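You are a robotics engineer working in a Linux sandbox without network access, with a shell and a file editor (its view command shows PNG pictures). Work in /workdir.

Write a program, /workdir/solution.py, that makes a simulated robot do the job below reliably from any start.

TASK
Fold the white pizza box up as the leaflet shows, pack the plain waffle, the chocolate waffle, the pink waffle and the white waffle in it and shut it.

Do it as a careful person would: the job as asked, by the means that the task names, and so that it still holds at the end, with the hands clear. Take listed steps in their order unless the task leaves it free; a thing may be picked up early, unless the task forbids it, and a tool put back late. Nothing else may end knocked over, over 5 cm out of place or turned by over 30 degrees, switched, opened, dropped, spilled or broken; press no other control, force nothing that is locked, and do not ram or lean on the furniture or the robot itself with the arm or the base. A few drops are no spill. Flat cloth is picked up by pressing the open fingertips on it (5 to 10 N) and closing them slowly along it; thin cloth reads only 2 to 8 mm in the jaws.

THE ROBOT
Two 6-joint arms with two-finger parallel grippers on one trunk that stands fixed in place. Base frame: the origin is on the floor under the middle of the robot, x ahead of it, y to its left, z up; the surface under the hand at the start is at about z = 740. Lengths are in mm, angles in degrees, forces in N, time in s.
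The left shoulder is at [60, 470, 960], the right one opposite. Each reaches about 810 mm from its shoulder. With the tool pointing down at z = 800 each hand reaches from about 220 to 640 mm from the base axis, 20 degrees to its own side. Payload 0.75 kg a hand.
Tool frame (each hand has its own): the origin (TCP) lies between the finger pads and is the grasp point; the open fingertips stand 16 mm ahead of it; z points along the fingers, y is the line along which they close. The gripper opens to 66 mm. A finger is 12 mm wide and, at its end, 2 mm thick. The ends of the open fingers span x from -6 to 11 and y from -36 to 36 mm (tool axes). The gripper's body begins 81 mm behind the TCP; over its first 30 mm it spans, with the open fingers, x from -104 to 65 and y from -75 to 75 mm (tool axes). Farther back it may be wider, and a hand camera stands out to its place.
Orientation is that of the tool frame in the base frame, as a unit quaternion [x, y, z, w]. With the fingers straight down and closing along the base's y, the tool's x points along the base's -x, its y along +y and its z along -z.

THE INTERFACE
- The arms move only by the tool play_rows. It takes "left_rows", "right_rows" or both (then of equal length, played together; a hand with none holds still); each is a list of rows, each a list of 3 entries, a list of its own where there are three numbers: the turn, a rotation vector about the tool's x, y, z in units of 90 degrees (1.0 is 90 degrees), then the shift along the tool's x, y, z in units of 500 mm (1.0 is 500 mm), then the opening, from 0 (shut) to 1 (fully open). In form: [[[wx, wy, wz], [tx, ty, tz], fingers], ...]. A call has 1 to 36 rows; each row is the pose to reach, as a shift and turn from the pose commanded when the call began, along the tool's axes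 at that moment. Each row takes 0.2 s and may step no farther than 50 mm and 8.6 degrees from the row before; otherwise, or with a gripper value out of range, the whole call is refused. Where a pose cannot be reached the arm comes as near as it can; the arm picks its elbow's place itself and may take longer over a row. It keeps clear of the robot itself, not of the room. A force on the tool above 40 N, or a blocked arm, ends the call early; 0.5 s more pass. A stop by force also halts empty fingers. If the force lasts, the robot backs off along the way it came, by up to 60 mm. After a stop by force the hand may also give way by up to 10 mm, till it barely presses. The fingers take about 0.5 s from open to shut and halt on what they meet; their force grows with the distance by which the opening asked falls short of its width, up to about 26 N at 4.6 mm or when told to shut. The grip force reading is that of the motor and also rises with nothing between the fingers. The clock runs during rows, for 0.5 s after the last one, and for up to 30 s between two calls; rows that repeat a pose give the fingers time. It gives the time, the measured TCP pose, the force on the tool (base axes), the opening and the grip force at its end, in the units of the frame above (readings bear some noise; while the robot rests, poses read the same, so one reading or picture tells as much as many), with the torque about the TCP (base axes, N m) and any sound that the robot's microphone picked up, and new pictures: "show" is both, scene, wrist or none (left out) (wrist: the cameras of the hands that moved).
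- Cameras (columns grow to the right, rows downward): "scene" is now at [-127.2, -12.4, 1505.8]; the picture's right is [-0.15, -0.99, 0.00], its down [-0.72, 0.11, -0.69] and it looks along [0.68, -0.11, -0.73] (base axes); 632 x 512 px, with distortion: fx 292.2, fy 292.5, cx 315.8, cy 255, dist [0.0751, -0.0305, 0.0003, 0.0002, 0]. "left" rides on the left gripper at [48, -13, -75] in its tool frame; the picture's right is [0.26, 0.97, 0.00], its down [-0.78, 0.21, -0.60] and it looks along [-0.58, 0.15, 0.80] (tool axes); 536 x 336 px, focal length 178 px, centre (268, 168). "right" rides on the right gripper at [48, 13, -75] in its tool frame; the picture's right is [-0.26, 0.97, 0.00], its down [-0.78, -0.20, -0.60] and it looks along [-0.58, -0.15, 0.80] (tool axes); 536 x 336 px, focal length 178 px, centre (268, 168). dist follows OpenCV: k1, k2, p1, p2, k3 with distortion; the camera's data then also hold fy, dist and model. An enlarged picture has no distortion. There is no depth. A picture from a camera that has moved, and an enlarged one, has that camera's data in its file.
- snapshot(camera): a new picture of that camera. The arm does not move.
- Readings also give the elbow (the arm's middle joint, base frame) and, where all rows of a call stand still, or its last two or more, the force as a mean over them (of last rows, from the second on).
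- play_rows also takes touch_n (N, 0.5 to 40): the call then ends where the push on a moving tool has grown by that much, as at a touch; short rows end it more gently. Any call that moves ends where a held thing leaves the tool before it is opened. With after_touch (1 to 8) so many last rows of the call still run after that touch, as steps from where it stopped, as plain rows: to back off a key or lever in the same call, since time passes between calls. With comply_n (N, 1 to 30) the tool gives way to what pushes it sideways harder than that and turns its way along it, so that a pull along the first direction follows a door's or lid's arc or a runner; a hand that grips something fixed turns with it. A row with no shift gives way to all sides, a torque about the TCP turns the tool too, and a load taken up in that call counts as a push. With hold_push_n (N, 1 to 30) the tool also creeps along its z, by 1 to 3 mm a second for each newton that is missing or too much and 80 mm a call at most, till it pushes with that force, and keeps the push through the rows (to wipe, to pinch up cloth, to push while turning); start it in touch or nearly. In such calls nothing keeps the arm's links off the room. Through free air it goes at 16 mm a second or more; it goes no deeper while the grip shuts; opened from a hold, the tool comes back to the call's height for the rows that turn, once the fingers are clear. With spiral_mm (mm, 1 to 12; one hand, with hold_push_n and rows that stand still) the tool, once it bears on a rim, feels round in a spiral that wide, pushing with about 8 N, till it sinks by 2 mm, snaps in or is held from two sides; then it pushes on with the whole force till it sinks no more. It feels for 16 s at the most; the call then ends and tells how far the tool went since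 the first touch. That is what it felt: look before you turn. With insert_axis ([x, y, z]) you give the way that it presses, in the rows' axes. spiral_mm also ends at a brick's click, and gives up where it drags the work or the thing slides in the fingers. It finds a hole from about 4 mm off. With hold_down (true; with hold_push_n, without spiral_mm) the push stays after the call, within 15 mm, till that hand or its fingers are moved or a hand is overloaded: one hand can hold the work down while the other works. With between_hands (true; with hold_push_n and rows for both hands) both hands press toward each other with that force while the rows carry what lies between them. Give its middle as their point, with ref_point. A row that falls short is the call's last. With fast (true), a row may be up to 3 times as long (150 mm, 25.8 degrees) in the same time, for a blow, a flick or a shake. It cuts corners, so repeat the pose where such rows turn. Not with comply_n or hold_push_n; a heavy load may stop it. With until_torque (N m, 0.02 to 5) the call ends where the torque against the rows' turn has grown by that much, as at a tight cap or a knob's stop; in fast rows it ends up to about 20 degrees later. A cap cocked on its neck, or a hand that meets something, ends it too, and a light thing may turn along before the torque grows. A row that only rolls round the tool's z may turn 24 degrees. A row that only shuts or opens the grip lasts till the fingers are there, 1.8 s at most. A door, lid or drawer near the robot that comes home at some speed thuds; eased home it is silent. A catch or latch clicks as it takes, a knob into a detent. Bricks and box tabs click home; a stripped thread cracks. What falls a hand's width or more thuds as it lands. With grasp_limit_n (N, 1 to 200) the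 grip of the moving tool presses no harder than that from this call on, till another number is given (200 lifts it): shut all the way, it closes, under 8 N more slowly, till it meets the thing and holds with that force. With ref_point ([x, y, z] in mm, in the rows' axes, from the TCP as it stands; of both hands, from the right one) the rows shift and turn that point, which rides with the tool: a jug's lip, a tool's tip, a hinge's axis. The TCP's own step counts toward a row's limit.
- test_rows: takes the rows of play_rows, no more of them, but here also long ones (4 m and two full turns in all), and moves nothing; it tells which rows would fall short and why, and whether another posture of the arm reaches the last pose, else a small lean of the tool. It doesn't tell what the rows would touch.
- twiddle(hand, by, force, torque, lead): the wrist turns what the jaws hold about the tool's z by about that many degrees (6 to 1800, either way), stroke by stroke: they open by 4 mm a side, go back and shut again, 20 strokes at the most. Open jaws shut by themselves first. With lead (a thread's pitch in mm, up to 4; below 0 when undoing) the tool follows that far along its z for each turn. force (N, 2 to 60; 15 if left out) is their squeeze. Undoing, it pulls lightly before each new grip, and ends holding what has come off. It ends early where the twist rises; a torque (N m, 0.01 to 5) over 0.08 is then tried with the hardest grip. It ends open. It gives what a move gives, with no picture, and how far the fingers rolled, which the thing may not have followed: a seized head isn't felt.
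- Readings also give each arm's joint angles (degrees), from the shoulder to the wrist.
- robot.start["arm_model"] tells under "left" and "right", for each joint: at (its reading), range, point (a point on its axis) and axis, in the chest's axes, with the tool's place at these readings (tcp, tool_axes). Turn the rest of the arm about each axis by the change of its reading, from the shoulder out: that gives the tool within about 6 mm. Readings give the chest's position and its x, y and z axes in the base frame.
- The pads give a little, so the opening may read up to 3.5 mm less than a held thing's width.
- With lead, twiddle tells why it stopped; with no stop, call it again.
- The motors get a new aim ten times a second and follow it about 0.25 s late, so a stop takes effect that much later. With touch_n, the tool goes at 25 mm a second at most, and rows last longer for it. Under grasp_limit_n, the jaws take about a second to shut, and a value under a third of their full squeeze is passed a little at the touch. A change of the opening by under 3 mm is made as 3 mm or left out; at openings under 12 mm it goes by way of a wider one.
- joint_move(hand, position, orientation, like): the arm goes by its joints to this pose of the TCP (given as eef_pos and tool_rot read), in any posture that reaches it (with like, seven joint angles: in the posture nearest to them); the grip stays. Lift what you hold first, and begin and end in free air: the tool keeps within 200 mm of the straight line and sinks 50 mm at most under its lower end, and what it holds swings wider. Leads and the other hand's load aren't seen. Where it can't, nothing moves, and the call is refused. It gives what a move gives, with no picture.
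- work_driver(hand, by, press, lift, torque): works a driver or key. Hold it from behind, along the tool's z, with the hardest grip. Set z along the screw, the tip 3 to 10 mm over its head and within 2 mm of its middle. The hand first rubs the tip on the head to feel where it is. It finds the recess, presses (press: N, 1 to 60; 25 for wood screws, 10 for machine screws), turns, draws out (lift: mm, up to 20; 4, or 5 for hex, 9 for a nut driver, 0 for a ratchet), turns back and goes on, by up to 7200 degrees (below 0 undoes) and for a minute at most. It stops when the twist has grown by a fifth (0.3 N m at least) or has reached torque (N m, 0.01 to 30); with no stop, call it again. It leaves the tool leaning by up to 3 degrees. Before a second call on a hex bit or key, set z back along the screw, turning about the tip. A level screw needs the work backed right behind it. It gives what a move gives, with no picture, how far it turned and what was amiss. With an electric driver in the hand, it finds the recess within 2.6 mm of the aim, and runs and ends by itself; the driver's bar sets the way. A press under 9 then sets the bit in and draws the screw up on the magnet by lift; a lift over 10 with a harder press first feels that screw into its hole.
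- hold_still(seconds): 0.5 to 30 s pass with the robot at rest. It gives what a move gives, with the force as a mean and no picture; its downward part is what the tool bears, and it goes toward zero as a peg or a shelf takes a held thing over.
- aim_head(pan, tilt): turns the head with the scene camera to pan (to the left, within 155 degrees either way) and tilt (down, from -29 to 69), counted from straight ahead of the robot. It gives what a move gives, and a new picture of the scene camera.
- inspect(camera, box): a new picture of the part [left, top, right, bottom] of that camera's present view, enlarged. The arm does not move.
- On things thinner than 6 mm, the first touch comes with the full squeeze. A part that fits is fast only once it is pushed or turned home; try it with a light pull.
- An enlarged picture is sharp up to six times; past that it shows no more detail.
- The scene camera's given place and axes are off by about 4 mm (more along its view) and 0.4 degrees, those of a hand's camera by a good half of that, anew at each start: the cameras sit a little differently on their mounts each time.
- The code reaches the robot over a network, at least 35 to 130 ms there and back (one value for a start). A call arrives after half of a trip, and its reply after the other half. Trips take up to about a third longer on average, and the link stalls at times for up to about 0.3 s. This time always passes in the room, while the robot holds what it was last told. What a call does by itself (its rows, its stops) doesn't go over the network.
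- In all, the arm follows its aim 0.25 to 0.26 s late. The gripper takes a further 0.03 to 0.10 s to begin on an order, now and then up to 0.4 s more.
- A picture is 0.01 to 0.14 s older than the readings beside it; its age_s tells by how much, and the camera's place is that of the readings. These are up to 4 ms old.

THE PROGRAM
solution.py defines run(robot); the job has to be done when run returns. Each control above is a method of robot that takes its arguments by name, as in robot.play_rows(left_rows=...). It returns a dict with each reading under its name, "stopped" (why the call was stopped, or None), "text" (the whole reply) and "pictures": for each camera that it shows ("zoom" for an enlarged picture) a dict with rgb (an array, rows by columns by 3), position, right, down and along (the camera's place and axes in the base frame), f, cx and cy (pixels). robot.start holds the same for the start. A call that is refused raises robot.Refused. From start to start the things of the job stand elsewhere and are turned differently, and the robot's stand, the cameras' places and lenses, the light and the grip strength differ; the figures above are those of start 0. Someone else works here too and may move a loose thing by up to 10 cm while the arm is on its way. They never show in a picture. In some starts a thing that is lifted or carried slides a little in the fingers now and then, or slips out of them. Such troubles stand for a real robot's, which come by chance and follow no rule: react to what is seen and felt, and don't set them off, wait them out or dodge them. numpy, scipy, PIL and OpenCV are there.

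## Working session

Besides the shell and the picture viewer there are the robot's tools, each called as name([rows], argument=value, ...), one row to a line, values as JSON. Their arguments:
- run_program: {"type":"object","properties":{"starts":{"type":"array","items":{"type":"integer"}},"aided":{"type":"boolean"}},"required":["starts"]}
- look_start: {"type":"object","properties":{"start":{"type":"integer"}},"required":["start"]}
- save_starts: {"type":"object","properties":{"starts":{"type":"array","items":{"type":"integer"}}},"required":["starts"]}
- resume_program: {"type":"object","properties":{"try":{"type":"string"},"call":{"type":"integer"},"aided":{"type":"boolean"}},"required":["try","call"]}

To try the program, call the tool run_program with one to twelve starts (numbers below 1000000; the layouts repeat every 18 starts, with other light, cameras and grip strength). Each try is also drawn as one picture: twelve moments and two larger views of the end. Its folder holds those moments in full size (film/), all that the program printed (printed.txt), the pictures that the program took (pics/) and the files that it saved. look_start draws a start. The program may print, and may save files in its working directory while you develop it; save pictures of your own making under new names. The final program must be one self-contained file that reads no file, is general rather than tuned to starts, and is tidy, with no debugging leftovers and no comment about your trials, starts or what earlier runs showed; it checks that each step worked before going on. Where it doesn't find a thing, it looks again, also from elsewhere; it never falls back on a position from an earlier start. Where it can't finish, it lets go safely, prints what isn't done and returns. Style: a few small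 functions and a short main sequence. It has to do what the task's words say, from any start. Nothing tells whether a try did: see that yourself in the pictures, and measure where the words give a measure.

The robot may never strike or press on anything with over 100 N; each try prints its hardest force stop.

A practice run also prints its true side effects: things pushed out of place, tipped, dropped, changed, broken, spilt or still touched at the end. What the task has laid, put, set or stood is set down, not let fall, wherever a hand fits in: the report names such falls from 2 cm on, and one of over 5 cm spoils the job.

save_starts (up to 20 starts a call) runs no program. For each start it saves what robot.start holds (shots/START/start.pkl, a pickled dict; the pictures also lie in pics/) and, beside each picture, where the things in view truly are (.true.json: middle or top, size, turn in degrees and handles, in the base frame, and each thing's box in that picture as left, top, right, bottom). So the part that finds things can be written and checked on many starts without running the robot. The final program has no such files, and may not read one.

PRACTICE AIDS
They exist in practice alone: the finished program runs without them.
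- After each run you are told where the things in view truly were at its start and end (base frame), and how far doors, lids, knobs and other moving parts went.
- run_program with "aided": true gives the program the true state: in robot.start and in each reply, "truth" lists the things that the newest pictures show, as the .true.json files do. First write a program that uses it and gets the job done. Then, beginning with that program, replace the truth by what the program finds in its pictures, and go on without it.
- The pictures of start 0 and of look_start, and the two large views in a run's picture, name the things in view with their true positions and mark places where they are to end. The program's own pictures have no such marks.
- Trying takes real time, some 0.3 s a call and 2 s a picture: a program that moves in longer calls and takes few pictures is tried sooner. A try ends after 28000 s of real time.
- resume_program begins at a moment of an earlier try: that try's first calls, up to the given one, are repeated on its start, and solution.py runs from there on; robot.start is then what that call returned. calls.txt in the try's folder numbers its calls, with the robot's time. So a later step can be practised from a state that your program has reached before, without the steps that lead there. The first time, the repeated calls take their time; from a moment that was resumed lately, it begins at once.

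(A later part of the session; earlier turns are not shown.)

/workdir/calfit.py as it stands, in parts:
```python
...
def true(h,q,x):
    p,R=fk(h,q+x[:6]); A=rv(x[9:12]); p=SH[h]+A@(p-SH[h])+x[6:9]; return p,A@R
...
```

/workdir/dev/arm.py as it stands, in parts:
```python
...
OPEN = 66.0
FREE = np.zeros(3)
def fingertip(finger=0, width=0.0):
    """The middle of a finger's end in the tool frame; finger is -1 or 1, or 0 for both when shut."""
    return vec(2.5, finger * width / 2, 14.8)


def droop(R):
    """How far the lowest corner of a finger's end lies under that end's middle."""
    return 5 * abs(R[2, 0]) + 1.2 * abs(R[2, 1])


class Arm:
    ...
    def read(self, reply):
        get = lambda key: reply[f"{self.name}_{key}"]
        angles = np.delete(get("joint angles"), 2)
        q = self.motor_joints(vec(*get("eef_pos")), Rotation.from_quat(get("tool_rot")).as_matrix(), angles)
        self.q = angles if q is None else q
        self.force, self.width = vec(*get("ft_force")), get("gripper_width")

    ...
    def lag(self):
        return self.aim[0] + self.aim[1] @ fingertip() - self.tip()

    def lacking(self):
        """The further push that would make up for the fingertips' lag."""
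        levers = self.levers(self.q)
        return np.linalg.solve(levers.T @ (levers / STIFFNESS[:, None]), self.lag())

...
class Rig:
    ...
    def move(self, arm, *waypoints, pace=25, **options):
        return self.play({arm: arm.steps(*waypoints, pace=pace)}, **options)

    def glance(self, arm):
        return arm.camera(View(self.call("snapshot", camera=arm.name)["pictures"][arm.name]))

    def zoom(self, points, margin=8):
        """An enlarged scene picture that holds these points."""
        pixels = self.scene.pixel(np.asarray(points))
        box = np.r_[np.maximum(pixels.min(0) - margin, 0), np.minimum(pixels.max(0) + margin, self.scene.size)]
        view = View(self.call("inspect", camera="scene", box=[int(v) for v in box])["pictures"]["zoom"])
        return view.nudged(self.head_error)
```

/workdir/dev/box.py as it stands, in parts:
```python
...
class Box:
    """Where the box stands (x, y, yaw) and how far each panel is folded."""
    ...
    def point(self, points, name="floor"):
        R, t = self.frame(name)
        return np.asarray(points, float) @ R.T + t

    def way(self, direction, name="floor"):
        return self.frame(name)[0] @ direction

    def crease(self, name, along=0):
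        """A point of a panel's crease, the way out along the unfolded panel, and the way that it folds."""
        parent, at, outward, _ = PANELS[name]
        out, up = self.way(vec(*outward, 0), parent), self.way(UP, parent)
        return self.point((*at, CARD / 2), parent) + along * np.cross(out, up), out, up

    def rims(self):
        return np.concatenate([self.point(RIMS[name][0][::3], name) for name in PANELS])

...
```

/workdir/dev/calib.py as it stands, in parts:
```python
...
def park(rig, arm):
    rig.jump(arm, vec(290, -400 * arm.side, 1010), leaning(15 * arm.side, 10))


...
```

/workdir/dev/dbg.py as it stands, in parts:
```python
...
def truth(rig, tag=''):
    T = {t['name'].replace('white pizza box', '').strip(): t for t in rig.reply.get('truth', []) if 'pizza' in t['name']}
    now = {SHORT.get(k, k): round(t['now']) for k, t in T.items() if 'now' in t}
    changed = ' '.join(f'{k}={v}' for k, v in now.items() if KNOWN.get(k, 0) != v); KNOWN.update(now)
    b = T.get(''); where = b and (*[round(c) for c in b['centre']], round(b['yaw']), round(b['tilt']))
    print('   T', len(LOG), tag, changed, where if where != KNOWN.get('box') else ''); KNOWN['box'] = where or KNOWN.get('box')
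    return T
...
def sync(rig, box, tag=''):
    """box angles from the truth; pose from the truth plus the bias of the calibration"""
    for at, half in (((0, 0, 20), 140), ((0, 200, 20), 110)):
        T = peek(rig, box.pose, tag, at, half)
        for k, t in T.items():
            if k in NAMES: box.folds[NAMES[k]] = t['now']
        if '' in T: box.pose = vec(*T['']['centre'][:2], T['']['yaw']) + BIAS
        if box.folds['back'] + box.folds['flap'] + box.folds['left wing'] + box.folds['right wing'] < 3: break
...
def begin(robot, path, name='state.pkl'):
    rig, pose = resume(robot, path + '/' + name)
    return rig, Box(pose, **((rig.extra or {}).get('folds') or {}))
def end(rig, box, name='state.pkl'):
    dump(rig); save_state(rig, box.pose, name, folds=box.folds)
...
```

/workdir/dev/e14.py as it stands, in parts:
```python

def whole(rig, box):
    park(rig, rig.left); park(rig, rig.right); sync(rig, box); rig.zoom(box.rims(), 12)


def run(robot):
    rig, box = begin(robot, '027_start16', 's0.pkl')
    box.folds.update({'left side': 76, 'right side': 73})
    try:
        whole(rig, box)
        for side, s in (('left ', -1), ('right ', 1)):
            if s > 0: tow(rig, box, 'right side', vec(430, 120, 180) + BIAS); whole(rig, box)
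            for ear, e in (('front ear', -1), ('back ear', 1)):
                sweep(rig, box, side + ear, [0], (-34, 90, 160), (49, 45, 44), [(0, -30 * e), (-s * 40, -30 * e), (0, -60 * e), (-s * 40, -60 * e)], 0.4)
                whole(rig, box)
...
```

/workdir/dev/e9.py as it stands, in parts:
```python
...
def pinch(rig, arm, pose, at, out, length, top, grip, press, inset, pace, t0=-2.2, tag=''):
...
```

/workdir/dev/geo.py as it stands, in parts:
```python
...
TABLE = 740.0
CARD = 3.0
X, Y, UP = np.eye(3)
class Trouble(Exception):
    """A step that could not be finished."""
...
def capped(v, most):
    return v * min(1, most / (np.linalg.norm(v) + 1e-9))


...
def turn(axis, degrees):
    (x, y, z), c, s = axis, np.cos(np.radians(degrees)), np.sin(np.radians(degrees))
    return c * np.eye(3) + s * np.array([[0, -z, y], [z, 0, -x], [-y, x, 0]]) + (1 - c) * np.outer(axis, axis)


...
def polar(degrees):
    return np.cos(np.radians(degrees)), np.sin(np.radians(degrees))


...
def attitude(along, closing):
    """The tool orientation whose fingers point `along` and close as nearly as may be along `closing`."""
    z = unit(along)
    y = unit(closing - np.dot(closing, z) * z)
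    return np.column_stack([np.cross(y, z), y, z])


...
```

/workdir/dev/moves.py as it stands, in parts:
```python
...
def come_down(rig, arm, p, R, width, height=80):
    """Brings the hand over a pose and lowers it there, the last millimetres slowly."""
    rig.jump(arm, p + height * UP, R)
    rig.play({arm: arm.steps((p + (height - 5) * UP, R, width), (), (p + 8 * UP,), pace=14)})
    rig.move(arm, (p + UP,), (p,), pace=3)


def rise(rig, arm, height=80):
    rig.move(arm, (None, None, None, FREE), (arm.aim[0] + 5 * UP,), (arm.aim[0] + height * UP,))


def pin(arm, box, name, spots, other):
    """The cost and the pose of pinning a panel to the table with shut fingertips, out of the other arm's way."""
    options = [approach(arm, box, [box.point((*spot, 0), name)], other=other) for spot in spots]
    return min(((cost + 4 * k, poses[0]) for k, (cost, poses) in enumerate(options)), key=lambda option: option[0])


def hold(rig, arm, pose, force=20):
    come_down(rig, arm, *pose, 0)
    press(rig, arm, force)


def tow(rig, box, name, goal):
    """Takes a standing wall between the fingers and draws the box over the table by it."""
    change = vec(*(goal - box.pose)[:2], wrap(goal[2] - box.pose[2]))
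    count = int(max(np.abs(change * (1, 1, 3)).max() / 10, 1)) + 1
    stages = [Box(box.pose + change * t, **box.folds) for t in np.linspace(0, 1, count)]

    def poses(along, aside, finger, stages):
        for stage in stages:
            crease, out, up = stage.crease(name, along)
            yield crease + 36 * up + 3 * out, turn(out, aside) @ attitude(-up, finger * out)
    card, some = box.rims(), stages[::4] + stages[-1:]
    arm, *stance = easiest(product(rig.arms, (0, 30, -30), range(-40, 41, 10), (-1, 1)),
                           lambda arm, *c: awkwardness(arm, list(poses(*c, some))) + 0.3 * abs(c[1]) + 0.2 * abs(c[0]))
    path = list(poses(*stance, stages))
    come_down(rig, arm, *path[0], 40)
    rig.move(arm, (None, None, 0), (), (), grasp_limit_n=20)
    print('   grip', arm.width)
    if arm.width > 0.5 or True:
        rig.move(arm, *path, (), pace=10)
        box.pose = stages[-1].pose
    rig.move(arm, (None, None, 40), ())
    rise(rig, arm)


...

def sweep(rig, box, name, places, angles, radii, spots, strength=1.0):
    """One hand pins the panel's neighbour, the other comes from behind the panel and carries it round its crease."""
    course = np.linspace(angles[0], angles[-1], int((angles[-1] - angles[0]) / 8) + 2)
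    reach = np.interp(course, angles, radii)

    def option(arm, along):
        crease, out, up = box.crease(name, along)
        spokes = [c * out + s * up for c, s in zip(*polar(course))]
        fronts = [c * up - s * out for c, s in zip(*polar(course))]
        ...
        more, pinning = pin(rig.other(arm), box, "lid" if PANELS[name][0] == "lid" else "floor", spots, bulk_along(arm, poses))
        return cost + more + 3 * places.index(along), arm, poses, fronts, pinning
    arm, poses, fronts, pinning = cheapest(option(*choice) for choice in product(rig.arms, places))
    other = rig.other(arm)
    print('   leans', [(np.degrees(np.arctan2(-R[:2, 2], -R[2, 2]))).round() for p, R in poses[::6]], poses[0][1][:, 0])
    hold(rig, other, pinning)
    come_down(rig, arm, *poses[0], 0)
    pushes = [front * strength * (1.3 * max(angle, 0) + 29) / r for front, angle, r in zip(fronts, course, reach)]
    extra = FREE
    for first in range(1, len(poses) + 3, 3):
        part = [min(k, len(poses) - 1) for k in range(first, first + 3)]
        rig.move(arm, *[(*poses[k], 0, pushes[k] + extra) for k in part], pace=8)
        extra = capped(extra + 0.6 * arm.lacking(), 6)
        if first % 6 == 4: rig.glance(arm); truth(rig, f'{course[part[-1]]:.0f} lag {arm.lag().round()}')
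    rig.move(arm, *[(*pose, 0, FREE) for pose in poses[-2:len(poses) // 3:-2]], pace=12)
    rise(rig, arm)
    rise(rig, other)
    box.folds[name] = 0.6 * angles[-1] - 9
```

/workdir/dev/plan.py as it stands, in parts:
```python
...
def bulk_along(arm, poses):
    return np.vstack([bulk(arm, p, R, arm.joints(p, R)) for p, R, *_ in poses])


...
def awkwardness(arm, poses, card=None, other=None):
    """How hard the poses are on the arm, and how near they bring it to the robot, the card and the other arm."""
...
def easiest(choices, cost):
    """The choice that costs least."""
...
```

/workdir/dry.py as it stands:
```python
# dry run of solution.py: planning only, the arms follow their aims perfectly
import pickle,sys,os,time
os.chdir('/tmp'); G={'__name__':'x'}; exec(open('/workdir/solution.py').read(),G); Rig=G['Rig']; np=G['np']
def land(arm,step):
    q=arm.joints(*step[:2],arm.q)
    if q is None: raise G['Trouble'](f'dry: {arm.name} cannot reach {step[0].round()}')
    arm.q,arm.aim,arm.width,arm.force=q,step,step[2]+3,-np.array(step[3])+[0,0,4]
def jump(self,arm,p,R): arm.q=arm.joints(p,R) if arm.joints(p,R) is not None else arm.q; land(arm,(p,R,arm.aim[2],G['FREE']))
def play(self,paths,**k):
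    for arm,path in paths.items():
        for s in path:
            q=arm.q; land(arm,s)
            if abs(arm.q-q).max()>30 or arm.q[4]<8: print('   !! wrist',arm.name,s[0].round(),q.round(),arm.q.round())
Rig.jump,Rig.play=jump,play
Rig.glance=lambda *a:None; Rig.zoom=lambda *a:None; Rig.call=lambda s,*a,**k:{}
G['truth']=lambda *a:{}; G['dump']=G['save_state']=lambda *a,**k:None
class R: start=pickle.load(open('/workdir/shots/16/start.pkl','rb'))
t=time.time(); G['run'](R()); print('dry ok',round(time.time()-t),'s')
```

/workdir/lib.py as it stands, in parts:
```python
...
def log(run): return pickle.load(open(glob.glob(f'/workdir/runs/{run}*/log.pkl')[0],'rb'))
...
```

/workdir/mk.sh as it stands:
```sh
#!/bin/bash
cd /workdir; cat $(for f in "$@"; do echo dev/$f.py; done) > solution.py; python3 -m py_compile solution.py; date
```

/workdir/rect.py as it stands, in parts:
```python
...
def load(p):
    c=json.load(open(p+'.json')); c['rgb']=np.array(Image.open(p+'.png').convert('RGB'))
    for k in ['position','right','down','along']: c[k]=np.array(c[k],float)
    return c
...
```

View /workdir/start0/pics/000_scene.png

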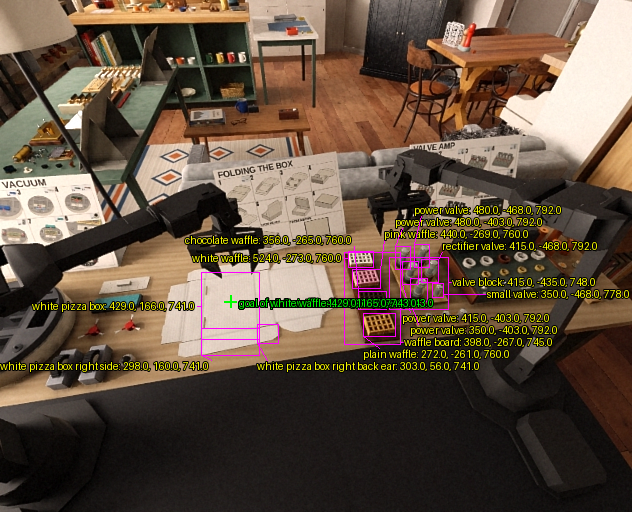

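```bash
cd /workdir && ls runs/001*/pics | head; ls runs/030_start16/pics | tail -8; tail -30 runs/030_start16/printed.txt; python3 - <<'E'
import json
for t in json.load(open('shots/16/pics/000_scene.true.json'))['things']:
    if 'pizza' in t['name'] or 'waffle' in t['name']: print({k:v for k,v in t.items() if k!='box'})
E
```

```text
332_zoom.json
332_zoom.png
341_left.json
341_left.png
346_zoom.json
346_zoom.png
347_zoom.json
347_zoom.png
   T 48 59 lag [-0.  1.  0.] LBe=60 Ls=82 
   T 51 106 lag [ 1. -0.  2.] LBe=108 Ls=74 
   T 54 152 lag [-2.  1.  0.] LBe=150 Ls=68 
   T 57 160 lag [-1.  2.  2.] LBe=156 Ls=67 
   T 63   (380, 117, 742, 179, 0)
   easiest 0 ['.', 0, 0, -1]
   grip 5.1
   T 74   (426, 120, 742, 179, 0)
   costs [39, 999]
   leans [array([-11.,   0.]), array([-3., 26.]), array([ 0., 24.]), array([ 1., 10.]), array([10.,  1.])] [-1.   0.  -0.2]
   T 86 13 lag [-0. -0.  0.] RFe=22 LBe=87 Rs=84 (425, 119, 741, 179, 0)
   T 89 59 lag [-0. -0.  1.] RFe=60 Rs=83 
   T 92 106 lag [2. 0. 0.] RFe=112 Rs=80 (425, 118, 741, 179, 0)
   T 95 152 lag [1. 0. 0.] RFe=153 Rs=67 
   T 98 160 lag [ 0.  2. -1.] RFe=160 Rs=66 
   T 104   (425, 118, 742, 179, 0)
   costs [241, 25]
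   leans [array([-11., -11.]), array([ -3., -28.]), array([ -5., -24.]), array([-10., -12.]), array([ -1., -21.])] [-1.   0.  -0.2]
   T 116 13 lag [ 1. -0. -0.] RBe=21 RFe=89 Ls=68 Rs=82 (424, 119, 741, 179, 0)
   T 119 59 lag [-0. -1. -1.] RBe=62 Rs=80 
   T 122 106 lag [ 0. -1. -1.] RBe=115 Rs=79 
   T 125 152 lag [2. 0. 1.] RBe=155 Rs=66 
   T 128 160 lag [3. 0. 2.] RBe=165 
   T 134   (424, 119, 742, 179, 0)
STATE s0.pkl at call 287
   easiest 0 ['.', 0, 0, 1]
   lift liner w 43.5 True
   T 143  iw=44 top=4 (424, 120, 742, 179, 0)
   T 148   (424, 119, 742, 179, 0)
STATE state.pkl at call 301
{'name': 'white pizza box', 'centre': [408.0, 100.0, 741.0], 'size': [213.0, 158.0, 3.0], 'yaw': 178.0, 'tilt': 0, 'foot_top_z': [740.0, 743.0]}
{'name': 'plain waffle', 'centre': [346.0, -306.0, 760.0], 'size': [76.0, 52.0, 21.0], 'yaw': -92.0, 'tilt': 0, 'foot_top_z': [750.0, 771.0]}
{'name': 'white pizza box inside', 'top': [408.0, 98.0, 743.0], 'size': [186.0, 121.0], 'yaw': 178.0}
{'name': 'chocolate waffle', 'centre': [430.0, -314.0, 760.0], 'size': [76.0, 52.0, 21.0], 'yaw': -99.0, 'tilt': 0, 'foot_top_z': [750.0, 771.0]}
{'name': 'pink waffle', 'centre': [513.0, -322.0, 760.0], 'size': [76.0, 52.0, 21.0], 'yaw': -93.0, 'tilt': 0, 'foot_top_z': [750.0, 771.0]}
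{'name': 'white waffle', 'centre': [597.0, -330.0, 760.0], 'size': [76.0, 52.0, 21.0], 'yaw': -97.0, 'tilt': 0, 'foot_top_z': [750.0, 771.0]}
{'name': 'waffle board', 'centre': [472.0, -318.0, 745.0], 'size': [100.0, 340.0, 10.0], 'yaw': -95.0, 'tilt': 0, 'foot_top_z': [740.0, 750.0]}
{'name': 'white pizza box back wall', 'centre': [404.0, -4.0, 741.0], 'moves': 'turns', 'axis': [-1.0, 0.04, 0.0], 'pivot': [405.0, 21.0, 741.0], 'now': -0.0, 'shut_open': [90.0, 0.0]}
{'name': 'white pizza box right back ear', 'centre': [273.0, 2.0, 741.0], 'handles': [[276.0, -20.0, 741.0]], 'moves': 'turns', 'axis': [-1.0, 0.04, 0.0], 'pivot': [273.0, 30.0, 741.0], 'now': 0.0, 'shut_open': [90.0, 0.0]}
{'name': 'white pizza box right side', 'centre': [277.0, 105.0, 741.0], 'moves': 'turns', 'axis': [0.04, 1.0, 0.0], 'pivot': [302.0, 104.0, 741.0], 'now': 0.0, 'shut_open': [90.0, 0.0]}ls: cannot access 'runs/001*/pics': No such file or directory
```

```bash
cd /workdir && ls runs | head -5; ls runs/$(ls runs | head -1)/pics | head -20; python3 - <<'E'
from lib import *
L=log('030')
for t in L[-2][2]['truth']+L[-1][2]['truth']:
    if 'pizza' in t['name']: print({k:v for k,v in t.items() if k not in('box','moves')})
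E
```

```text
002_start0
003_start0
004_start0
005_start16
006_start16
000_left.json
000_left.png
000_right.json
000_right.png
000_scene.json
000_scene.png
001_scene.json
001_scene.png
002_zoom.json
002_zoom.png
003_zoom.json
003_zoom.png
004_zoom.json
004_zoom.png
005_zoom.json
005_zoom.png
006_zoom.json
006_zoom.png
007_zoom.json
007_zoom.png
{'name': 'white pizza box', 'centre': [424.0, 119.0, 742.0], 'size': [213.0, 158.0, 3.0], 'yaw': 179.0, 'tilt': 0, 'foot_top_z': [740.0, 743.0]}
{'name': 'white pizza box inside', 'top': [424.0, 118.0, 743.0], 'size': [186.0, 121.0], 'yaw': 179.0}
{'name': 'white pizza box', 'centre': [424.0, 119.0, 742.0], 'size': [213.0, 158.0, 3.0], 'yaw': 179.0, 'tilt': 0, 'foot_top_z': [740.0, 743.0]}
{'name': 'white pizza box inside', 'top': [424.0, 118.0, 743.0], 'size': [186.0, 121.0], 'yaw': 179.0}
```

View /workdir/runs/030_start16/pics/346_zoom.png

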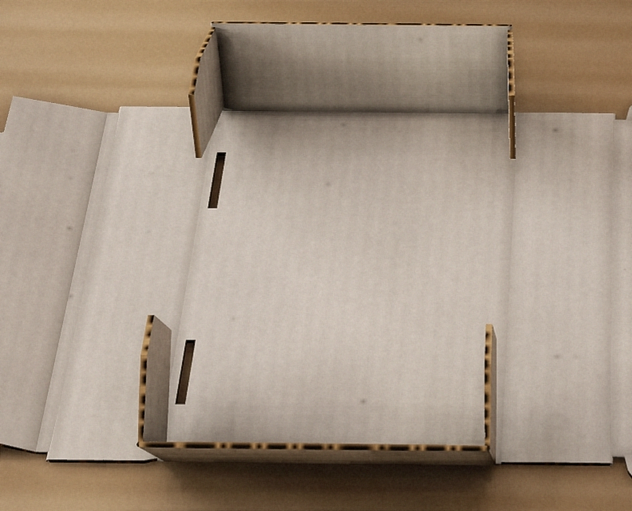

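```bash
cd /workdir && python3 - <<'E'
s=open('dev/moves.py').read()
old=s[s.index("    extra = FREE\n    for first in range(1, len(poses) + 3, 3):"):s.index("    rig.move(arm, *[(*pose, 0, FREE) for pose in poses[-2")]
s=s.replace(old,"    carry(rig, arm, [(*pose, 0, push) for pose, push in zip(poses, pushes)])\n")
s=s.replace("def sweep(rig",'''def carry(rig, arm, steps, most=6):
    """Leads the hand through steps against a springy load, pushing harder where it lags."""
    extra = FREE
    for first in range(1, len(steps) + 3, 3):
        part = [steps[min(k, len(steps) - 1)] for k in range(first, first + 3)]
        rig.move(arm, *[(p, R, width, push + extra) for p, R, width, push in part], pace=12)
        extra = capped(extra + 0.6 * arm.lacking(), most)
        if first % EVERY == 1: rig.glance(arm); truth(rig, f'{first + 2} lag {arm.lag().round()} w {arm.width:.0f}/{arm.aim[2]:.0f} F {arm.force.round()}')


EVERY = 3


def sweep(rig''')
s+='''

# front, ledge, liner; the fingertip's place on the liner; lean of the hand; gap of the outer finger; push
ROLL = np.array([(-9, 2, 20, 52, 40, 999, 0), (-7, 2, 20, 42, 40, 999, 0), (10, 4, 22, 40, 40, 999, 0.7),
                 (45, 10, 27, 38, 35, 999, 1.4), (70, 18, 32, 38, 30, 999, 2), (90, 25, 38, 38, 25, 25, 2.6),
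                 (92, 45, 48, 38, 18, 10, 4), (92, 65, 65, 38, 8, 1, 4.5), (91, 80, 80, 39, 0, 0, 2), (90, 87, 87, 40, 0, 0, 0)])


def roll_front(rig, box):
    """One finger carries the liner up and over; the other comes down outside the front wall; then both pinch."""
    counts = np.r_[0, np.cumsum((2, 4, 7, 5, 5, 5, 5, 4, 2))]
    course = np.column_stack([np.interp(np.arange(counts[-1] + 1), counts, part) for part in ROLL.T])

    def steps(aside, finger):
        for front, ledge, liner, reach, lean, gap, push in course:
            stage = Box(box.pose, front=front, ledge=ledge, liner=liner)
            tip, inward = stage.point((0, -135.5 - reach, -1), "liner"), box.way(Y)
            R = turn(inward, aside) @ turn(box.way(X), lean) @ attitude(-UP, finger * inward)
            width = ((tip - box.point((0, -80.5, 0))) @ inward + gap) / polar(lean)[0] if gap < 100 else 0
            width = np.clip(width, 0, OPEN)
            tip[2] = max(tip[2], TABLE + CARD + droop(R))
            yield tip - R @ fingertip(finger, width), R, width, push * stage.way(UP, "liner")
    card = box.rims()
    arm, *stance = easiest(product(rig.arms, range(-30, 31, 10), (-1, 1)),
                           lambda arm, *c: abs(c[0]) + awkwardness(arm, list(steps(*c))[::3]))
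    path, other = list(steps(*stance)), rig.other(arm)
    cost, pinning = pin(other, box, "floor", [(0, 20), (0, 40), (0, 60)], bulk_along(arm, path[:-6]))
    print('   pin cost', cost)
    hold(rig, other, pinning)
    come_down(rig, arm, *path[0][:2], 0)
    carry(rig, arm, path)
    rig.move(arm, (None, None, 0, FREE), (), (), (), grasp_limit_n=200)
    rig.glance(arm); truth(rig, f'pinch w {arm.width}')
    rig.move(arm, (None, None, 30), ())
    rig.glance(arm); truth(rig, f'open')
    rise(rig, arm)
    rise(rig, other)
    box.folds.update({"front": 90, "ledge": 90, "liner": 90, "left side": 90, "right side": 90})
'''
open('dev/moves.py','w').write(s)
open('dev/e15.py','w').write('''

def whole(rig, box):
    park(rig, rig.left); park(rig, rig.right); sync(rig, box); rig.zoom(box.rims(), 12)


def run(robot):
    rig, box = begin(robot, '030_start16')
    try:
        roll_front(rig, box); whole(rig, box)
    finally:
        end(rig, box)
''')
E
./mk.sh geo cam blank arm calib box plan moves dbg e15 && python3 dry.py
```

```text
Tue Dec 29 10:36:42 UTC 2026
   easiest 0 ['.', 0, -1]
   pin cost 12.533086705143687
dry ok 0 s
```

```bash
cd /workdir && tail -15 solution.py && ls runs | tail -3
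```

```text
        s = rig.move(arm, *poses[i:i + (every or len(poses))], **k)
        rig.glance(arm); truth(rig, f'F {arm.force} e {arm.pose()[0] - arm.aim[0]}')
        if s: return s


def whole(rig, box):
    park(rig, rig.left); park(rig, rig.right); sync(rig, box); rig.zoom(box.rims(), 12)


def run(robot):
    rig, box = begin(robot, '030_start16')
    try:
        roll_front(rig, box); whole(rig, box)
    finally:
        end(rig, box)
028_start16
029_start16
030_start16
```

resume_program(try="030_start16", call=301, aided=true)

```text
start 16: the program ran to its end; ended at 465 s after 46 calls; force stops 2, the hardest at 44 N; side effects: none; picture: runs/031_start16/film.png
truly, at the start (base frame, mm): white pizza box middle [408.0, 100.0, 741.0], turned 178.0 degrees; plain waffle middle [346.0, -306.0, 760.0], turned -92.0 degrees; white pizza box inside top [408.0, 98.0, 743.0], turned 178.0 degrees; chocolate waffle middle [430.0, -314.0, 760.0], turned -99.0 degrees; pink waffle middle [513.0, -322.0, 760.0], turned -93.0 degrees; white waffle middle [597.0, -330.0, 760.0], turned -97.0 degrees; power valve middle [350.0, -453.0, 792.0], turned -90.0 degrees; power valve middle [415.0, -453.0, 792.0], turned -90.0 degrees; power valve middle [480.0, -453.0, 792.0], turned -90.0 degrees; waffle board middle [472.0, -318.0, 745.0], turned -95.0 degrees; rectifier valve middle [415.0, -518.0, 792.0], turned -90.0 degrees; small valve middle [260.0, -445.0, 778.0], turned -90.0 degrees; white pizza box back wall middle [404.0, -4.0, 741.0], turned to -0.0 degrees (shut 90.0, open 0.0); white pizza box right back ear middle [273.0, 2.0, 741.0], turned to 0.0 degrees (shut 90.0, open 0.0); white pizza box right side middle [277.0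, 105.0, 741.0], turned to 0.0 degrees (shut 90.0, open 0.0); small valve middle [350.0, -518.0, 778.0], turned -90.0 degrees
truly, at the end (base frame, mm): white pizza box middle [431.0, 122.0, 742.0], turned 179.0 degrees; plain waffle middle [346.0, -306.0, 760.0], turned -92.0 degrees; white pizza box inside top [431.0, 120.0, 743.0], turned 179.0 degrees; chocolate waffle middle [430.0, -314.0, 760.0], turned -99.0 degrees; pink waffle middle [513.0, -322.0, 760.0], turned -93.0 degrees; white waffle middle [597.0, -330.0, 760.0], turned -97.0 degrees; power valve middle [350.0, -453.0, 792.0], turned -90.0 degrees; small valve middle [260.0, -445.0, 778.0], turned -90.0 degrees; wheel unit middle [282.0, 436.0, 769.0], turned -90.0 degrees; small valve middle [260.0, -495.0, 778.0], turned -90.0 degrees; power valve middle [415.0, -453.0, 792.0], turned -90.0 degrees; ball castor middle [282.0, 368.0, 753.0], turned -90.0 degrees; small valve middle [350.0, -518.0, 778.0], turned -90.0 degrees; wheel unit middle [282.0, 506.0, 769.0], turned -90.0 degrees; small valve middle [260.0, -545.0, 778.0], turned -90.0 degrees; rectifier valve middle [415.0, -518.0, 792.0], turned -90.0 degrees
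truly, parts that move: white pizza box back wall turns from 90 (shut) to 0 (open) degrees: -0 at the start, -0 to 0.2 on the way, -0 at the end; white pizza box right back ear turns from 90 (shut) to 0 (open) degrees: 0 at the start, -0.2 to 165.1 on the way, 90.8 at the end; white pizza box right side turns from 90 (shut) to 0 (open) degrees: 0 at the start, 0 to 90.1 on the way, 57.5 at the end; white pizza box left side turns from 90 (shut) to 0 (open) degrees: 75.6 at the start, 57 to 84 on the way, 60.1 at the end; white pizza box left back ear turns from 90 (shut) to 0 (open) degrees: -0.5 at the start, -0.5 to 156.4 on the way, 86.2 at the end; white pizza box front wall turns from 90 (shut) to 0 (open) degrees: -0 at the start, -0.2 to 113.1 on the way, 64.4 at the end; white pizza box right front ear turns from 90 (shut) to 0 (open) degrees: -0.3 at the start, -0.3 to 160.9 on the way, 90.2 at the end; white pizza box lid turns from 90 (shut) to 0 (open) degrees: -0 at the start, -0 to -0 on the way, -0 at the end
   easiest 0 ['.', 0, -1]
   pin cost 12.533086705143687
   T 10 3 lag [ 1. -1.  1.] w 0/0 F [ 5. -0. -5.] iw=19 top=1 fw=2 LBe=86 RBe=91 Ls=68 Rs=66 LFe=89 (424, 119, 741, 179, 0)
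   T 12 6 lag [-1. -2.  0.] w 0/0 F [ 4.  0. -4.] iw=26 top=5 fw=8 
   T 14 9 lag [-1. -1.  0.] w 0/0 F [ 0.  2. -5.] iw=33 top=8 fw=19 
   T 16 12 lag [-1. -2.  0.] w 0/0 F [-1.  4. -5.] iw=36 top=10 fw=33 RFe=89 
   T 18 15 lag [-1.  1. -2.] w 0/0 F [ 1.  3. -3.] iw=37 fw=52 
   T 20 18 lag [1. 2. 0.] w 0/0 F [-6.  5.  3.] iw=34 top=9 fw=75 
   T 22 21 lag [ 1.  3. -1.] w 0/0 F [-4.  3.  5.] fw=90 LFe=96 RFe=97 
   T 24 24 lag [ 1.  4. -1.] w 66/66 F [-5.  2.  6.] top=13 iw=45 fw=98 LFe=113 RFe=114 Rs=68 
   T 26 27 lag [ 1.  3. -7.] w 63/62 F [-10.   5.  17.] top=15 iw=53 fw=99 LFe=121 RFe=121 Ls=71 Rs=70 
   STOP 27 stopped in row 3 (left hand): the force on the tool passed its limit at 40 N (the readings are from after the stop); the commanded pose is now the measured one
   T 28 30 lag [0. 0. 0.] w 53/53 F [-1.  3.  3.] top=16 iw=55 LFe=125 RFe=125 Rs=71 (425, 119, 741, 179, 0)
   T 30 33 lag [ -7.  14. -31.] w 41/41 F [-15.   8.  33.] iw=56 top=17 fw=100 LFe=129 RFe=132 Rs=70 Ls=72 (431, 116, 741, 179, 0)
   STOP 31 stopped in row 3 (left hand): the force on the tool passed its limit at 44 N (the readings are from after the stop); the commanded pose is now the measured one
   T 32 36 lag [0. 0. 0.] w 35/29 F [ 2. -0.  2.] iw=58 top=18 fw=101 LFe=138 RFe=139 Rs=71 Ls=70 (432, 114, 741, 179, 0)
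   T 34 39 lag [ -9.  28. -45.] w 14/15 F [-6. -2. 37.] top=27 iw=44 fw=107 LFe=152 RFe=151 Rs=67 Ls=67 (433, 114, 741, 179, 0)
   T 36 42 lag [ -9.  30. -44.] w 14/15 F [-3. -5. 36.] iw=41 fw=109 Rs=63 Ls=64 
   T 38 pinch w 0.0 top=41 iw=36 fw=112 LFe=156 RFe=155 Rs=59 Ls=59 
   T 40 open iw=32 top=38 fw=113 LFe=152 RFe=152 Rs=57 Ls=57 (433, 121, 741, 180, 0)
   T 45   (431, 122, 742, 179, 0)
STATE state.pkl at call 347
```

```bash
cd /workdir && ls runs/031_start16/pics | grep png | tr '\n' ' '; cat mont.py; python3 mont.py /tmp/a.png 3 $(ls runs/031_start16/pics/*_left.png | tail -16 | sed -n '5,13p')
```

```text
348_zoom.png 359_left.png 361_left.png 363_left.png 365_left.png 367_left.png 369_left.png 371_left.png 373_left.png 376_left.png 378_left.png 380_left.png 382_left.png 384_left.png 386_left.png 388_left.png 390_left.png 395_zoom.png 396_zoom.png import sys
from PIL import Image, ImageDraw
out=sys.argv[1]; cols=int(sys.argv[2]); fs=sys.argv[3:]
ims=[Image.open(f).convert('RGB') for f in fs]
w=max(i.size[0] for i in ims); h=max(i.size[1] for i in ims)
W=Image.new('RGB',(w*cols,h*((len(ims)+cols-1)//cols)))
for j,im in enumerate(ims):
    ImageDraw.Draw(im).text((3,3),fs[j].split('/')[-1],fill=(255,255,0))
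    W.paste(im,((j%cols)*w,(j//cols)*h))
W.save(out)
```

View /tmp/a.png

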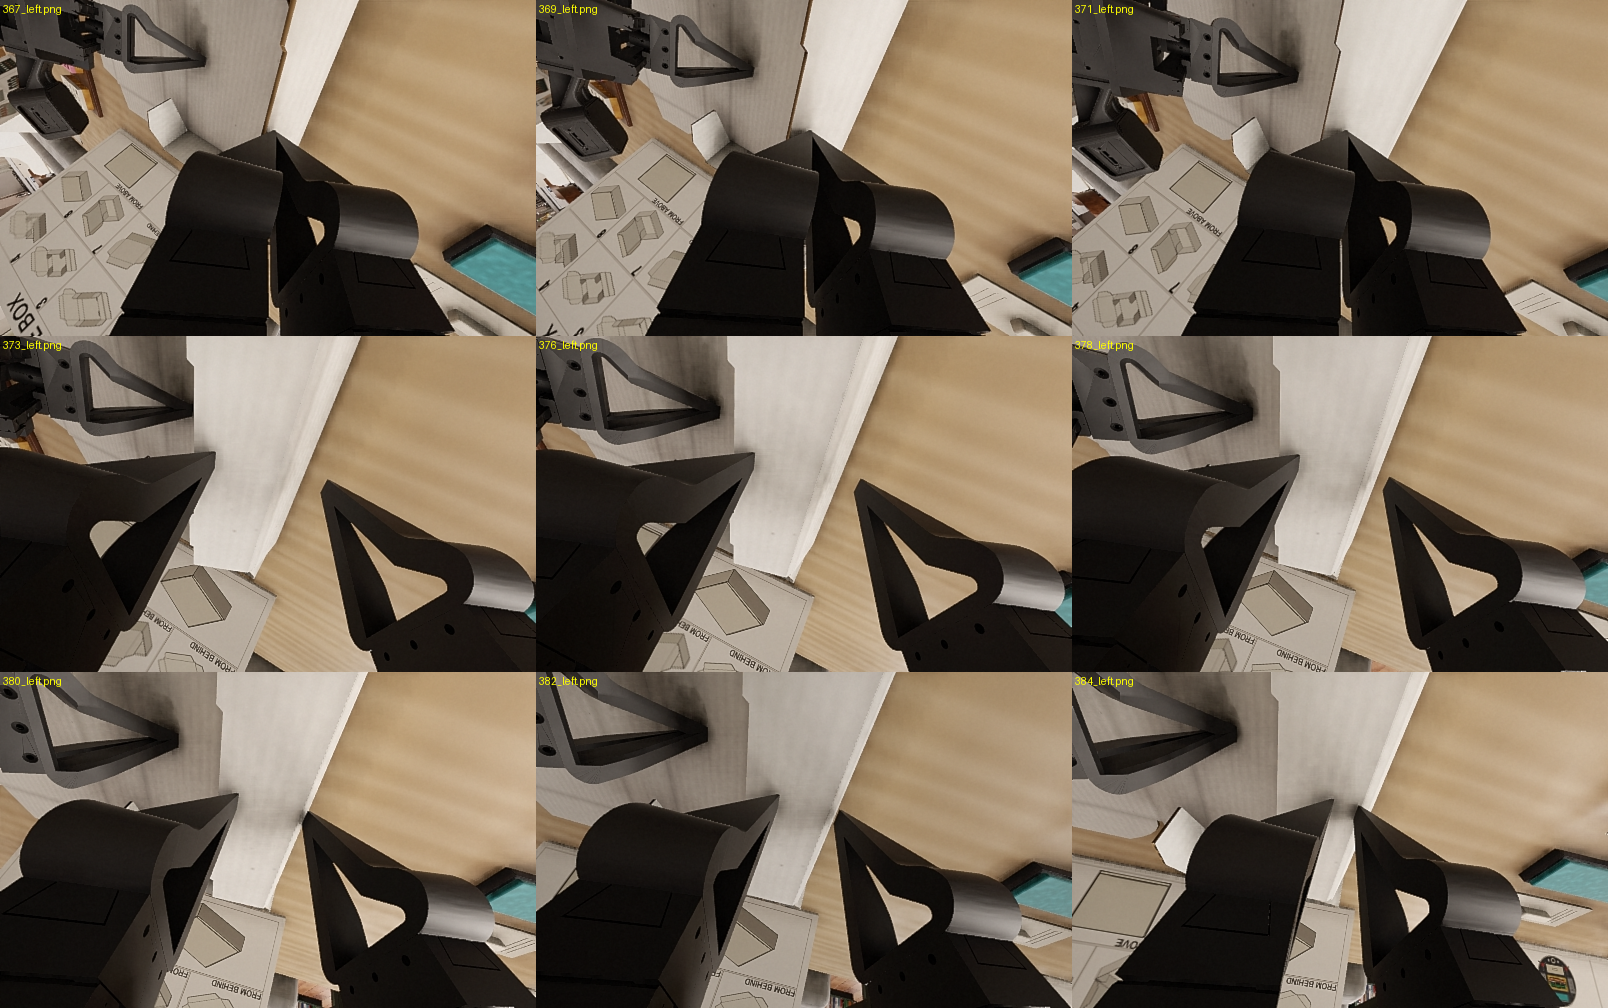

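```bash
cd /workdir
tail -40 runs/021_start16/printed.txt | cut -c1-160; cat dev/e11.py; grep -n "Ls=1[0-9][0-9]\|Rs=1[0-9][0-9]" runs/02[2-7]*/printed.txt | cut -c1-170 | tail -20
```

```text
   hold #5 right err [-0.4  0.5 -0.4] rot [0.3 0.4 0.2] F [-4.4 -5.1 20.8] w 0.0 q [ 49.  57.  61.  29.  41. 129.]
   at 105 #8 left err [2.7 1.8 0.9] rot [ 0.1 -0.1 -0.2] F [ 5.8 -3.2  4.4] w 0.0 q [ 42.  24. 117.  28.  35. 103.]
   TRUTH  t None bw=0 RFe=0 Rs=105 RBe=0 fw=0 LBe=0 Ls=0 top=-0 lid=-0 iw=-0 Lw=0 [([418.0, 101.0, 741.0], 177.0, 0)]
   TRUTH released t None bw=0 RFe=0 Rs=57 LBe=0 Ls=0 RBe=0 lid=-0 fw=0 top=-0 iw=-0 Lw=0 [([418.0, 101.0, 741.0], 177.0, 0)]
   at 105 #12 left err [ 5.8  1.7 -0.8] rot [-0.3 -0.3 -0.5] F [ 6.  -3.   1.6] w 0.0 q [ 42.  24. 117.  28.  35. 104.]
   TRUTH  t None bw=0 RFe=0 Rs=103 RBe=0 fw=0 LBe=0 Ls=0 top=-0 lid=-0 iw=-0 Lw=0 [([418.0, 101.0, 741.0], 177.0, 0)]
[-3.   0.6  2.3]
   TRUTH released t None bw=0 RFe=0 Rs=60 LBe=0 Ls=0 RBe=0 lid=-0 fw=0 top=-0 iw=-0 Lw=0 [([418.0, 101.0, 741.0], 177.0, 0)]
   at 135 #17 left err [3.7 1.8 0.4] rot [-0.3 -0.2 -0.6] F [ 5.9 -3.2  5.7] w 0.0 q [ 41.  27. 114.  28.  36. 102.]
   TRUTH  t None bw=0 RFe=0 Rs=132 fw=0 RBe=0 top=-0 LBe=0 Ls=0 iw=-0 lid=-0 Lw=0 [([418.0, 101.0, 741.0], 177.0, 0)]
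   TRUTH released t None bw=0 RFe=0 Rs=70 LBe=0 RBe=0 Ls=0 lid=-0 fw=0 top=-0 iw=-0 Lw=0 [([418.0, 101.0, 741.0], 177.0, 0)]
   at 135 #21 left err [ 4.3  0.4 -0.2] rot [-0.2 -0.6 -0.4] F [ 5.6 -3.2  6.1] w 0.0 q [ 40.  27. 114.  29.  36. 102.]
   TRUTH  t None RFe=0 bw=0 Rs=132 fw=0 RBe=0 top=-0 LBe=0 Ls=0 iw=-0 lid=-0 Lw=0 [([418.0, 101.0, 741.0], 177.0, 0)]
   TRUTH released t None bw=0 RFe=0 Rs=72 LBe=0 RBe=0 Ls=0 lid=-0 fw=0 top=-0 iw=-0 Lw=0 [([418.0, 101.0, 741.0], 177.0, 0)]
   STOP 25 stopped in row 24 (left hand): the force on the tool passed its limit at 40 N (the readings are from after the stop); the commanded pose is now the m
   at 170 #25 left err [0. 0. 0.] rot [0. 0. 0.] F [ 2.4 -2.5  6.8] w 0.0 q [ 40.  28. 112.  29.  36. 100.]
   TRUTH  t None RFe=-28 bw=0 Rs=146 fw=0 RBe=-28 top=-0 LBe=0 Ls=0 iw=-0 lid=-0 Lw=0 [([419.0, 100.0, 741.0], 177.0, 0)]
   TRUTH released t None bw=-0 RFe=-11 Rs=81 RBe=-11 LBe=0 Ls=0 lid=0 fw=0 top=-0 Rw=0 iw=-0 [([438.0, 95.0, 742.0], 173.0, 0)]
   at 170 #29 left err [-3.1  3.   6. ] rot [ 0.6  1.1 -0. ] F [ 3.5 -2.6  3. ] w 0.0 q [ 39.  30. 112.  30.  33.  99.]
   TRUTH  t None Rs=94 RFe=-11 bw=-0 RBe=-11 fw=0 top=-0 lid=0 LBe=0 Ls=0 iw=-0 Rw=0 [([461.0, 89.0, 742.0], 169.0, 0)]
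[-1.   0.   2.4]
   TRUTH released t None bw=-0 Rs=81 RFe=-10 RBe=-11 lid=0 fw=0 Ls=0 LBe=0 Rw=0 top=-0 [([463.0, 88.0, 742.0], 169.0, 0)]
   TRUTH later t None bw=-0 Rs=81 RFe=-10 RBe=-11 lid=0 fw=0 Ls=0 LBe=0 Rw=0 top=-0 [([463.0, 88.0, 741.0], 169.0, 0)]
   TRUTH  t None bw=-0 Rs=81 RFe=-10 RBe=-11 lid=0 fw=0 Ls=0 LBe=0 Rw=0 top=-0 [([463.0, 88.0, 741.0], 169.0, 0)]
STATE state.pkl at call 113


def press(rig, arm, force):
    rig.move(arm, (None, None, None, -0.4 * force * UP), pace=2)
    felt = arm.force[2] - 4
    rig.move(arm, (None, None, None, -np.clip(0.4 * force + 0.8 * (force - felt), 0.3 * force, 1.3 * force) * UP), pace=2)


def run(robot):
    rig, pose = resume(robot, '020_start16/state.pkl')
    L, Rt = rig.left, rig.right
    pose = pose + (9, 2, -0.5)
    B = turn(UP, pose[2]); W = lambda *p: placed(pose, p)
    try:
        R = leaning(bearing(W(0, 50, 0) - Rt.shoulder) + 30, 30, 180)
        if Rt.joints(W(0, 50, 20), R) is None: R = leaning(bearing(W(0, 50, 0) - Rt.shoulder) + 30, 30, 90)
        p = W(-10, 45, CARD + droop(R)) - R @ fingertip()
        rig.jump(Rt, p + 80 * UP, R); rig.move(Rt, (p + 8 * UP, R, 0), pace=12); rig.move(Rt, (p,), pace=2); press(rig, Rt, 20); show(Rt, 'hold', pose)
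        R = attitude(B @ vec(0, 0.35, -1), B @ X)
        if R[1, 0] > 0: R = R @ turn(UP, 180)
        sgn = np.sign(R[:, 1] @ B[:, 0])
        tip = lambda x, z: (W(106.5 + x, -50, z) - R @ fingertip(), R, 0)
        arc = lambda a, r=36: tip(r * np.cos(np.radians(a)) + 2, max(7, 1.5 + r * np.sin(np.radians(a))))
        rig.jump(L, *tip(45, 90)[:2]); rig.move(L, tip(45, 90), tip(45, 30), pace=12)
        for top, wait in ((105, 0), (105, 25), (135, 0), (135, 0), (170, 0), (170, 25)):
            rig.move(L, *[arc(a) for a in range(60, top + 1, 5)], pace=6); show(L, f'at {top}', pose); rig.glance(L); truth(rig)
            if wait: rig.call('hold_still', seconds=wait); print(L.force)
            rig.move(L, *[arc(a) for a in range(top, 44, -15)], pace=12); rig.glance(L); truth(rig, 'released')
        rig.call('hold_still', seconds=30); rig.glance(L); truth(rig, 'later')
        peek(rig, pose)
    finally:
        dump(rig); save_state(rig, pose)
runs/024_start16/printed.txt:26:   T 76 F [-5.7  5.7  7. ] e [-2.1 -0.9  1.9] Rs=102 
runs/024_start16/printed.txt:27:   T 78 F [-6.8  4.9  4.7] e [-4.4 -2.1  0.5] Rs=124 
runs/024_start16/printed.txt:28:   T 80 F [-5.8  4.6  4.8] e [-4.1 -2.1  0.6] Rs=133 
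runs/025_start16/printed.txt:27:   T 63 124 lag [ 2.9 -0.   2.9] extra [ 0.7 -3.1 -4.2] Ls=127 
runs/025_start16/printed.txt:28:   T 65 140 lag [0.2 0.4 0.6] extra [ 0.4 -2.7 -3.6] Ls=138 LFe=-6 LBe=-6 
runs/025_start16/printed.txt:29:   T 67 140 lag [1.1 0.  1. ] extra [ 0.7 -2.8 -3.2] Ls=139 LFe=-10 LBe=-9 
runs/025_start16/printed.txt:37:   T 91 124 lag [-0.5 -0.5  1.3] extra [ 1.9  0.6 -1.8] Rs=116 
runs/025_start16/printed.txt:38:   T 93 140 lag [-1.1 -0.9  1.4] extra [0.6 1.3 0.7] Rs=134 
runs/027_start16/printed.txt:42:   T 119 55 lag [ 4.5  6.3 -0.2] extra [ 0.6 -0.7 -3.8] LBe=6 Ls=104 
runs/027_start16/printed.txt:44:   T 123 102 lag [11.3 13.1  2.9] extra [ 0.6  3.2 -1.7] Rs=44 Ls=108 (425, 105, 741, -176, 0)
runs/027_start16/printed.txt:45:   T 125 125 lag [ 2.9  7.6 -5.5] extra [ 1.7  3.9 -3.5] Rs=49 Ls=100 (424, 114, 741, -169, 0)
```

```bash
cd /workdir && python3 - <<'E'
s=open('dev/moves.py').read()
a=s.index("# front, ledge, liner;"); b=s.index("def roll_front")
s=s[:a]+'''# steps; front, ledge, liner; the fingertip's place on the liner; lean of the hand; opening; outer finger's gap; push
ROLL = np.array([(0, -9, 2, 20, 52, 40, 0, 0, 0), (2, -7, 2, 20, 42, 40, 0, 0, 0), (6, 10, 5, 26, 40, 40, 0, 0, 0.7),
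                 (12, 40, 10, 38, 38, 35, 0, 0, 1.5), (17, 65, 13, 46, 37, 30, 0, 30, 2.5), (22, 80, 17, 58, 36, 25, 66, 20, 3.5),
                 (27, 86, 22, 75, 36, 18, 66, 8, 4.5), (33, 88, 40, 90, 37, 8, 66, 1, 7), (39, 89, 70, 90, 38, 0, 66, 0, 4),
                 (42, 90, 84, 90, 39, 0, 66, 0, 0)])


'''+s[b:]
s=s.replace('''    counts = np.r_[0, np.cumsum((2, 4, 7, 5, 5, 5, 5, 4, 2))]
    course = np.column_stack([np.interp(np.arange(counts[-1] + 1), counts, part) for part in ROLL.T])
''','''    course = np.column_stack([np.interp(np.arange(ROLL[-1, 0] + 1), ROLL[:, 0], part) for part in ROLL.T[1:]])
''')
s=s.replace("reach, lean, gap, push in course","reach, lean, widest, gap, push in course")
s=s.replace('''/ polar(lean)[0] if gap < 100 else 0
            width = np.clip(width, 0, OPEN)''','''/ polar(lean)[0]
            width = np.clip(width, 0, widest)''')
s=s.replace("    carry(rig, arm, path)\n","    carry(rig, arm, path, 8)\n")
s=s.replace('''        rig.move(arm, *[(p, R, width, push + extra) for p, R, width, push in part], pace=12)
''','''        if rig.move(arm, *[(p, R, width, push + extra) for p, R, width, push in part], pace=12):
            rig.glance(arm); truth(rig)
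            raise Trouble("the card jams")
''')
s=s.replace("yield crease + 36 * up + 3 * out, turn(out, aside) @ attitude(-up, finger * out)","yield crease + 36 * up, turn(out, aside) @ attitude(-up, finger * out)")
s=s.replace('''    come_down(rig, arm, *path[0], 40)
    rig.move(arm, (None, None, 0), (), (), grasp_limit_n=20)''','''    come_down(rig, arm, path[0][0] + 6 * box.crease(name)[1], path[0][1], 56)
    rig.move(arm, (*path[0], 0), (), (), (), grasp_limit_n=200)''')
s=s.replace('''    rig.move(arm, (None, None, 40), ())
    rise(rig, arm)
''','''    rig.glance(arm); truth(rig, 'towed')
    rig.move(arm, (None, None, 44), ())
    rig.glance(arm); truth(rig, 'let go')
    rise(rig, arm)
''')
open('dev/moves.py','w').write(s)
s=open('dev/e15.py').read()
s=s.replace("        roll_front(","        for side in ('left side', 'right side'): tow(rig, box, side, box.pose)\n        whole(rig, box); end(rig, box, 's0.pkl')\n        roll_front(")
open('dev/e15.py','w').write(s)
E
./mk.sh geo cam blank arm calib box plan moves dbg e15 && python3 dry.py
```

```text
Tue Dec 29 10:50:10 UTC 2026
   easiest 9 ['.', 0, -30, -1]
   grip 3.0
   easiest 0 ['.', 0, 0, -1]
   grip 3.0
   easiest 0 ['.', 0, -1]
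   pin cost 12.592927088082687
dry ok 1 s
```

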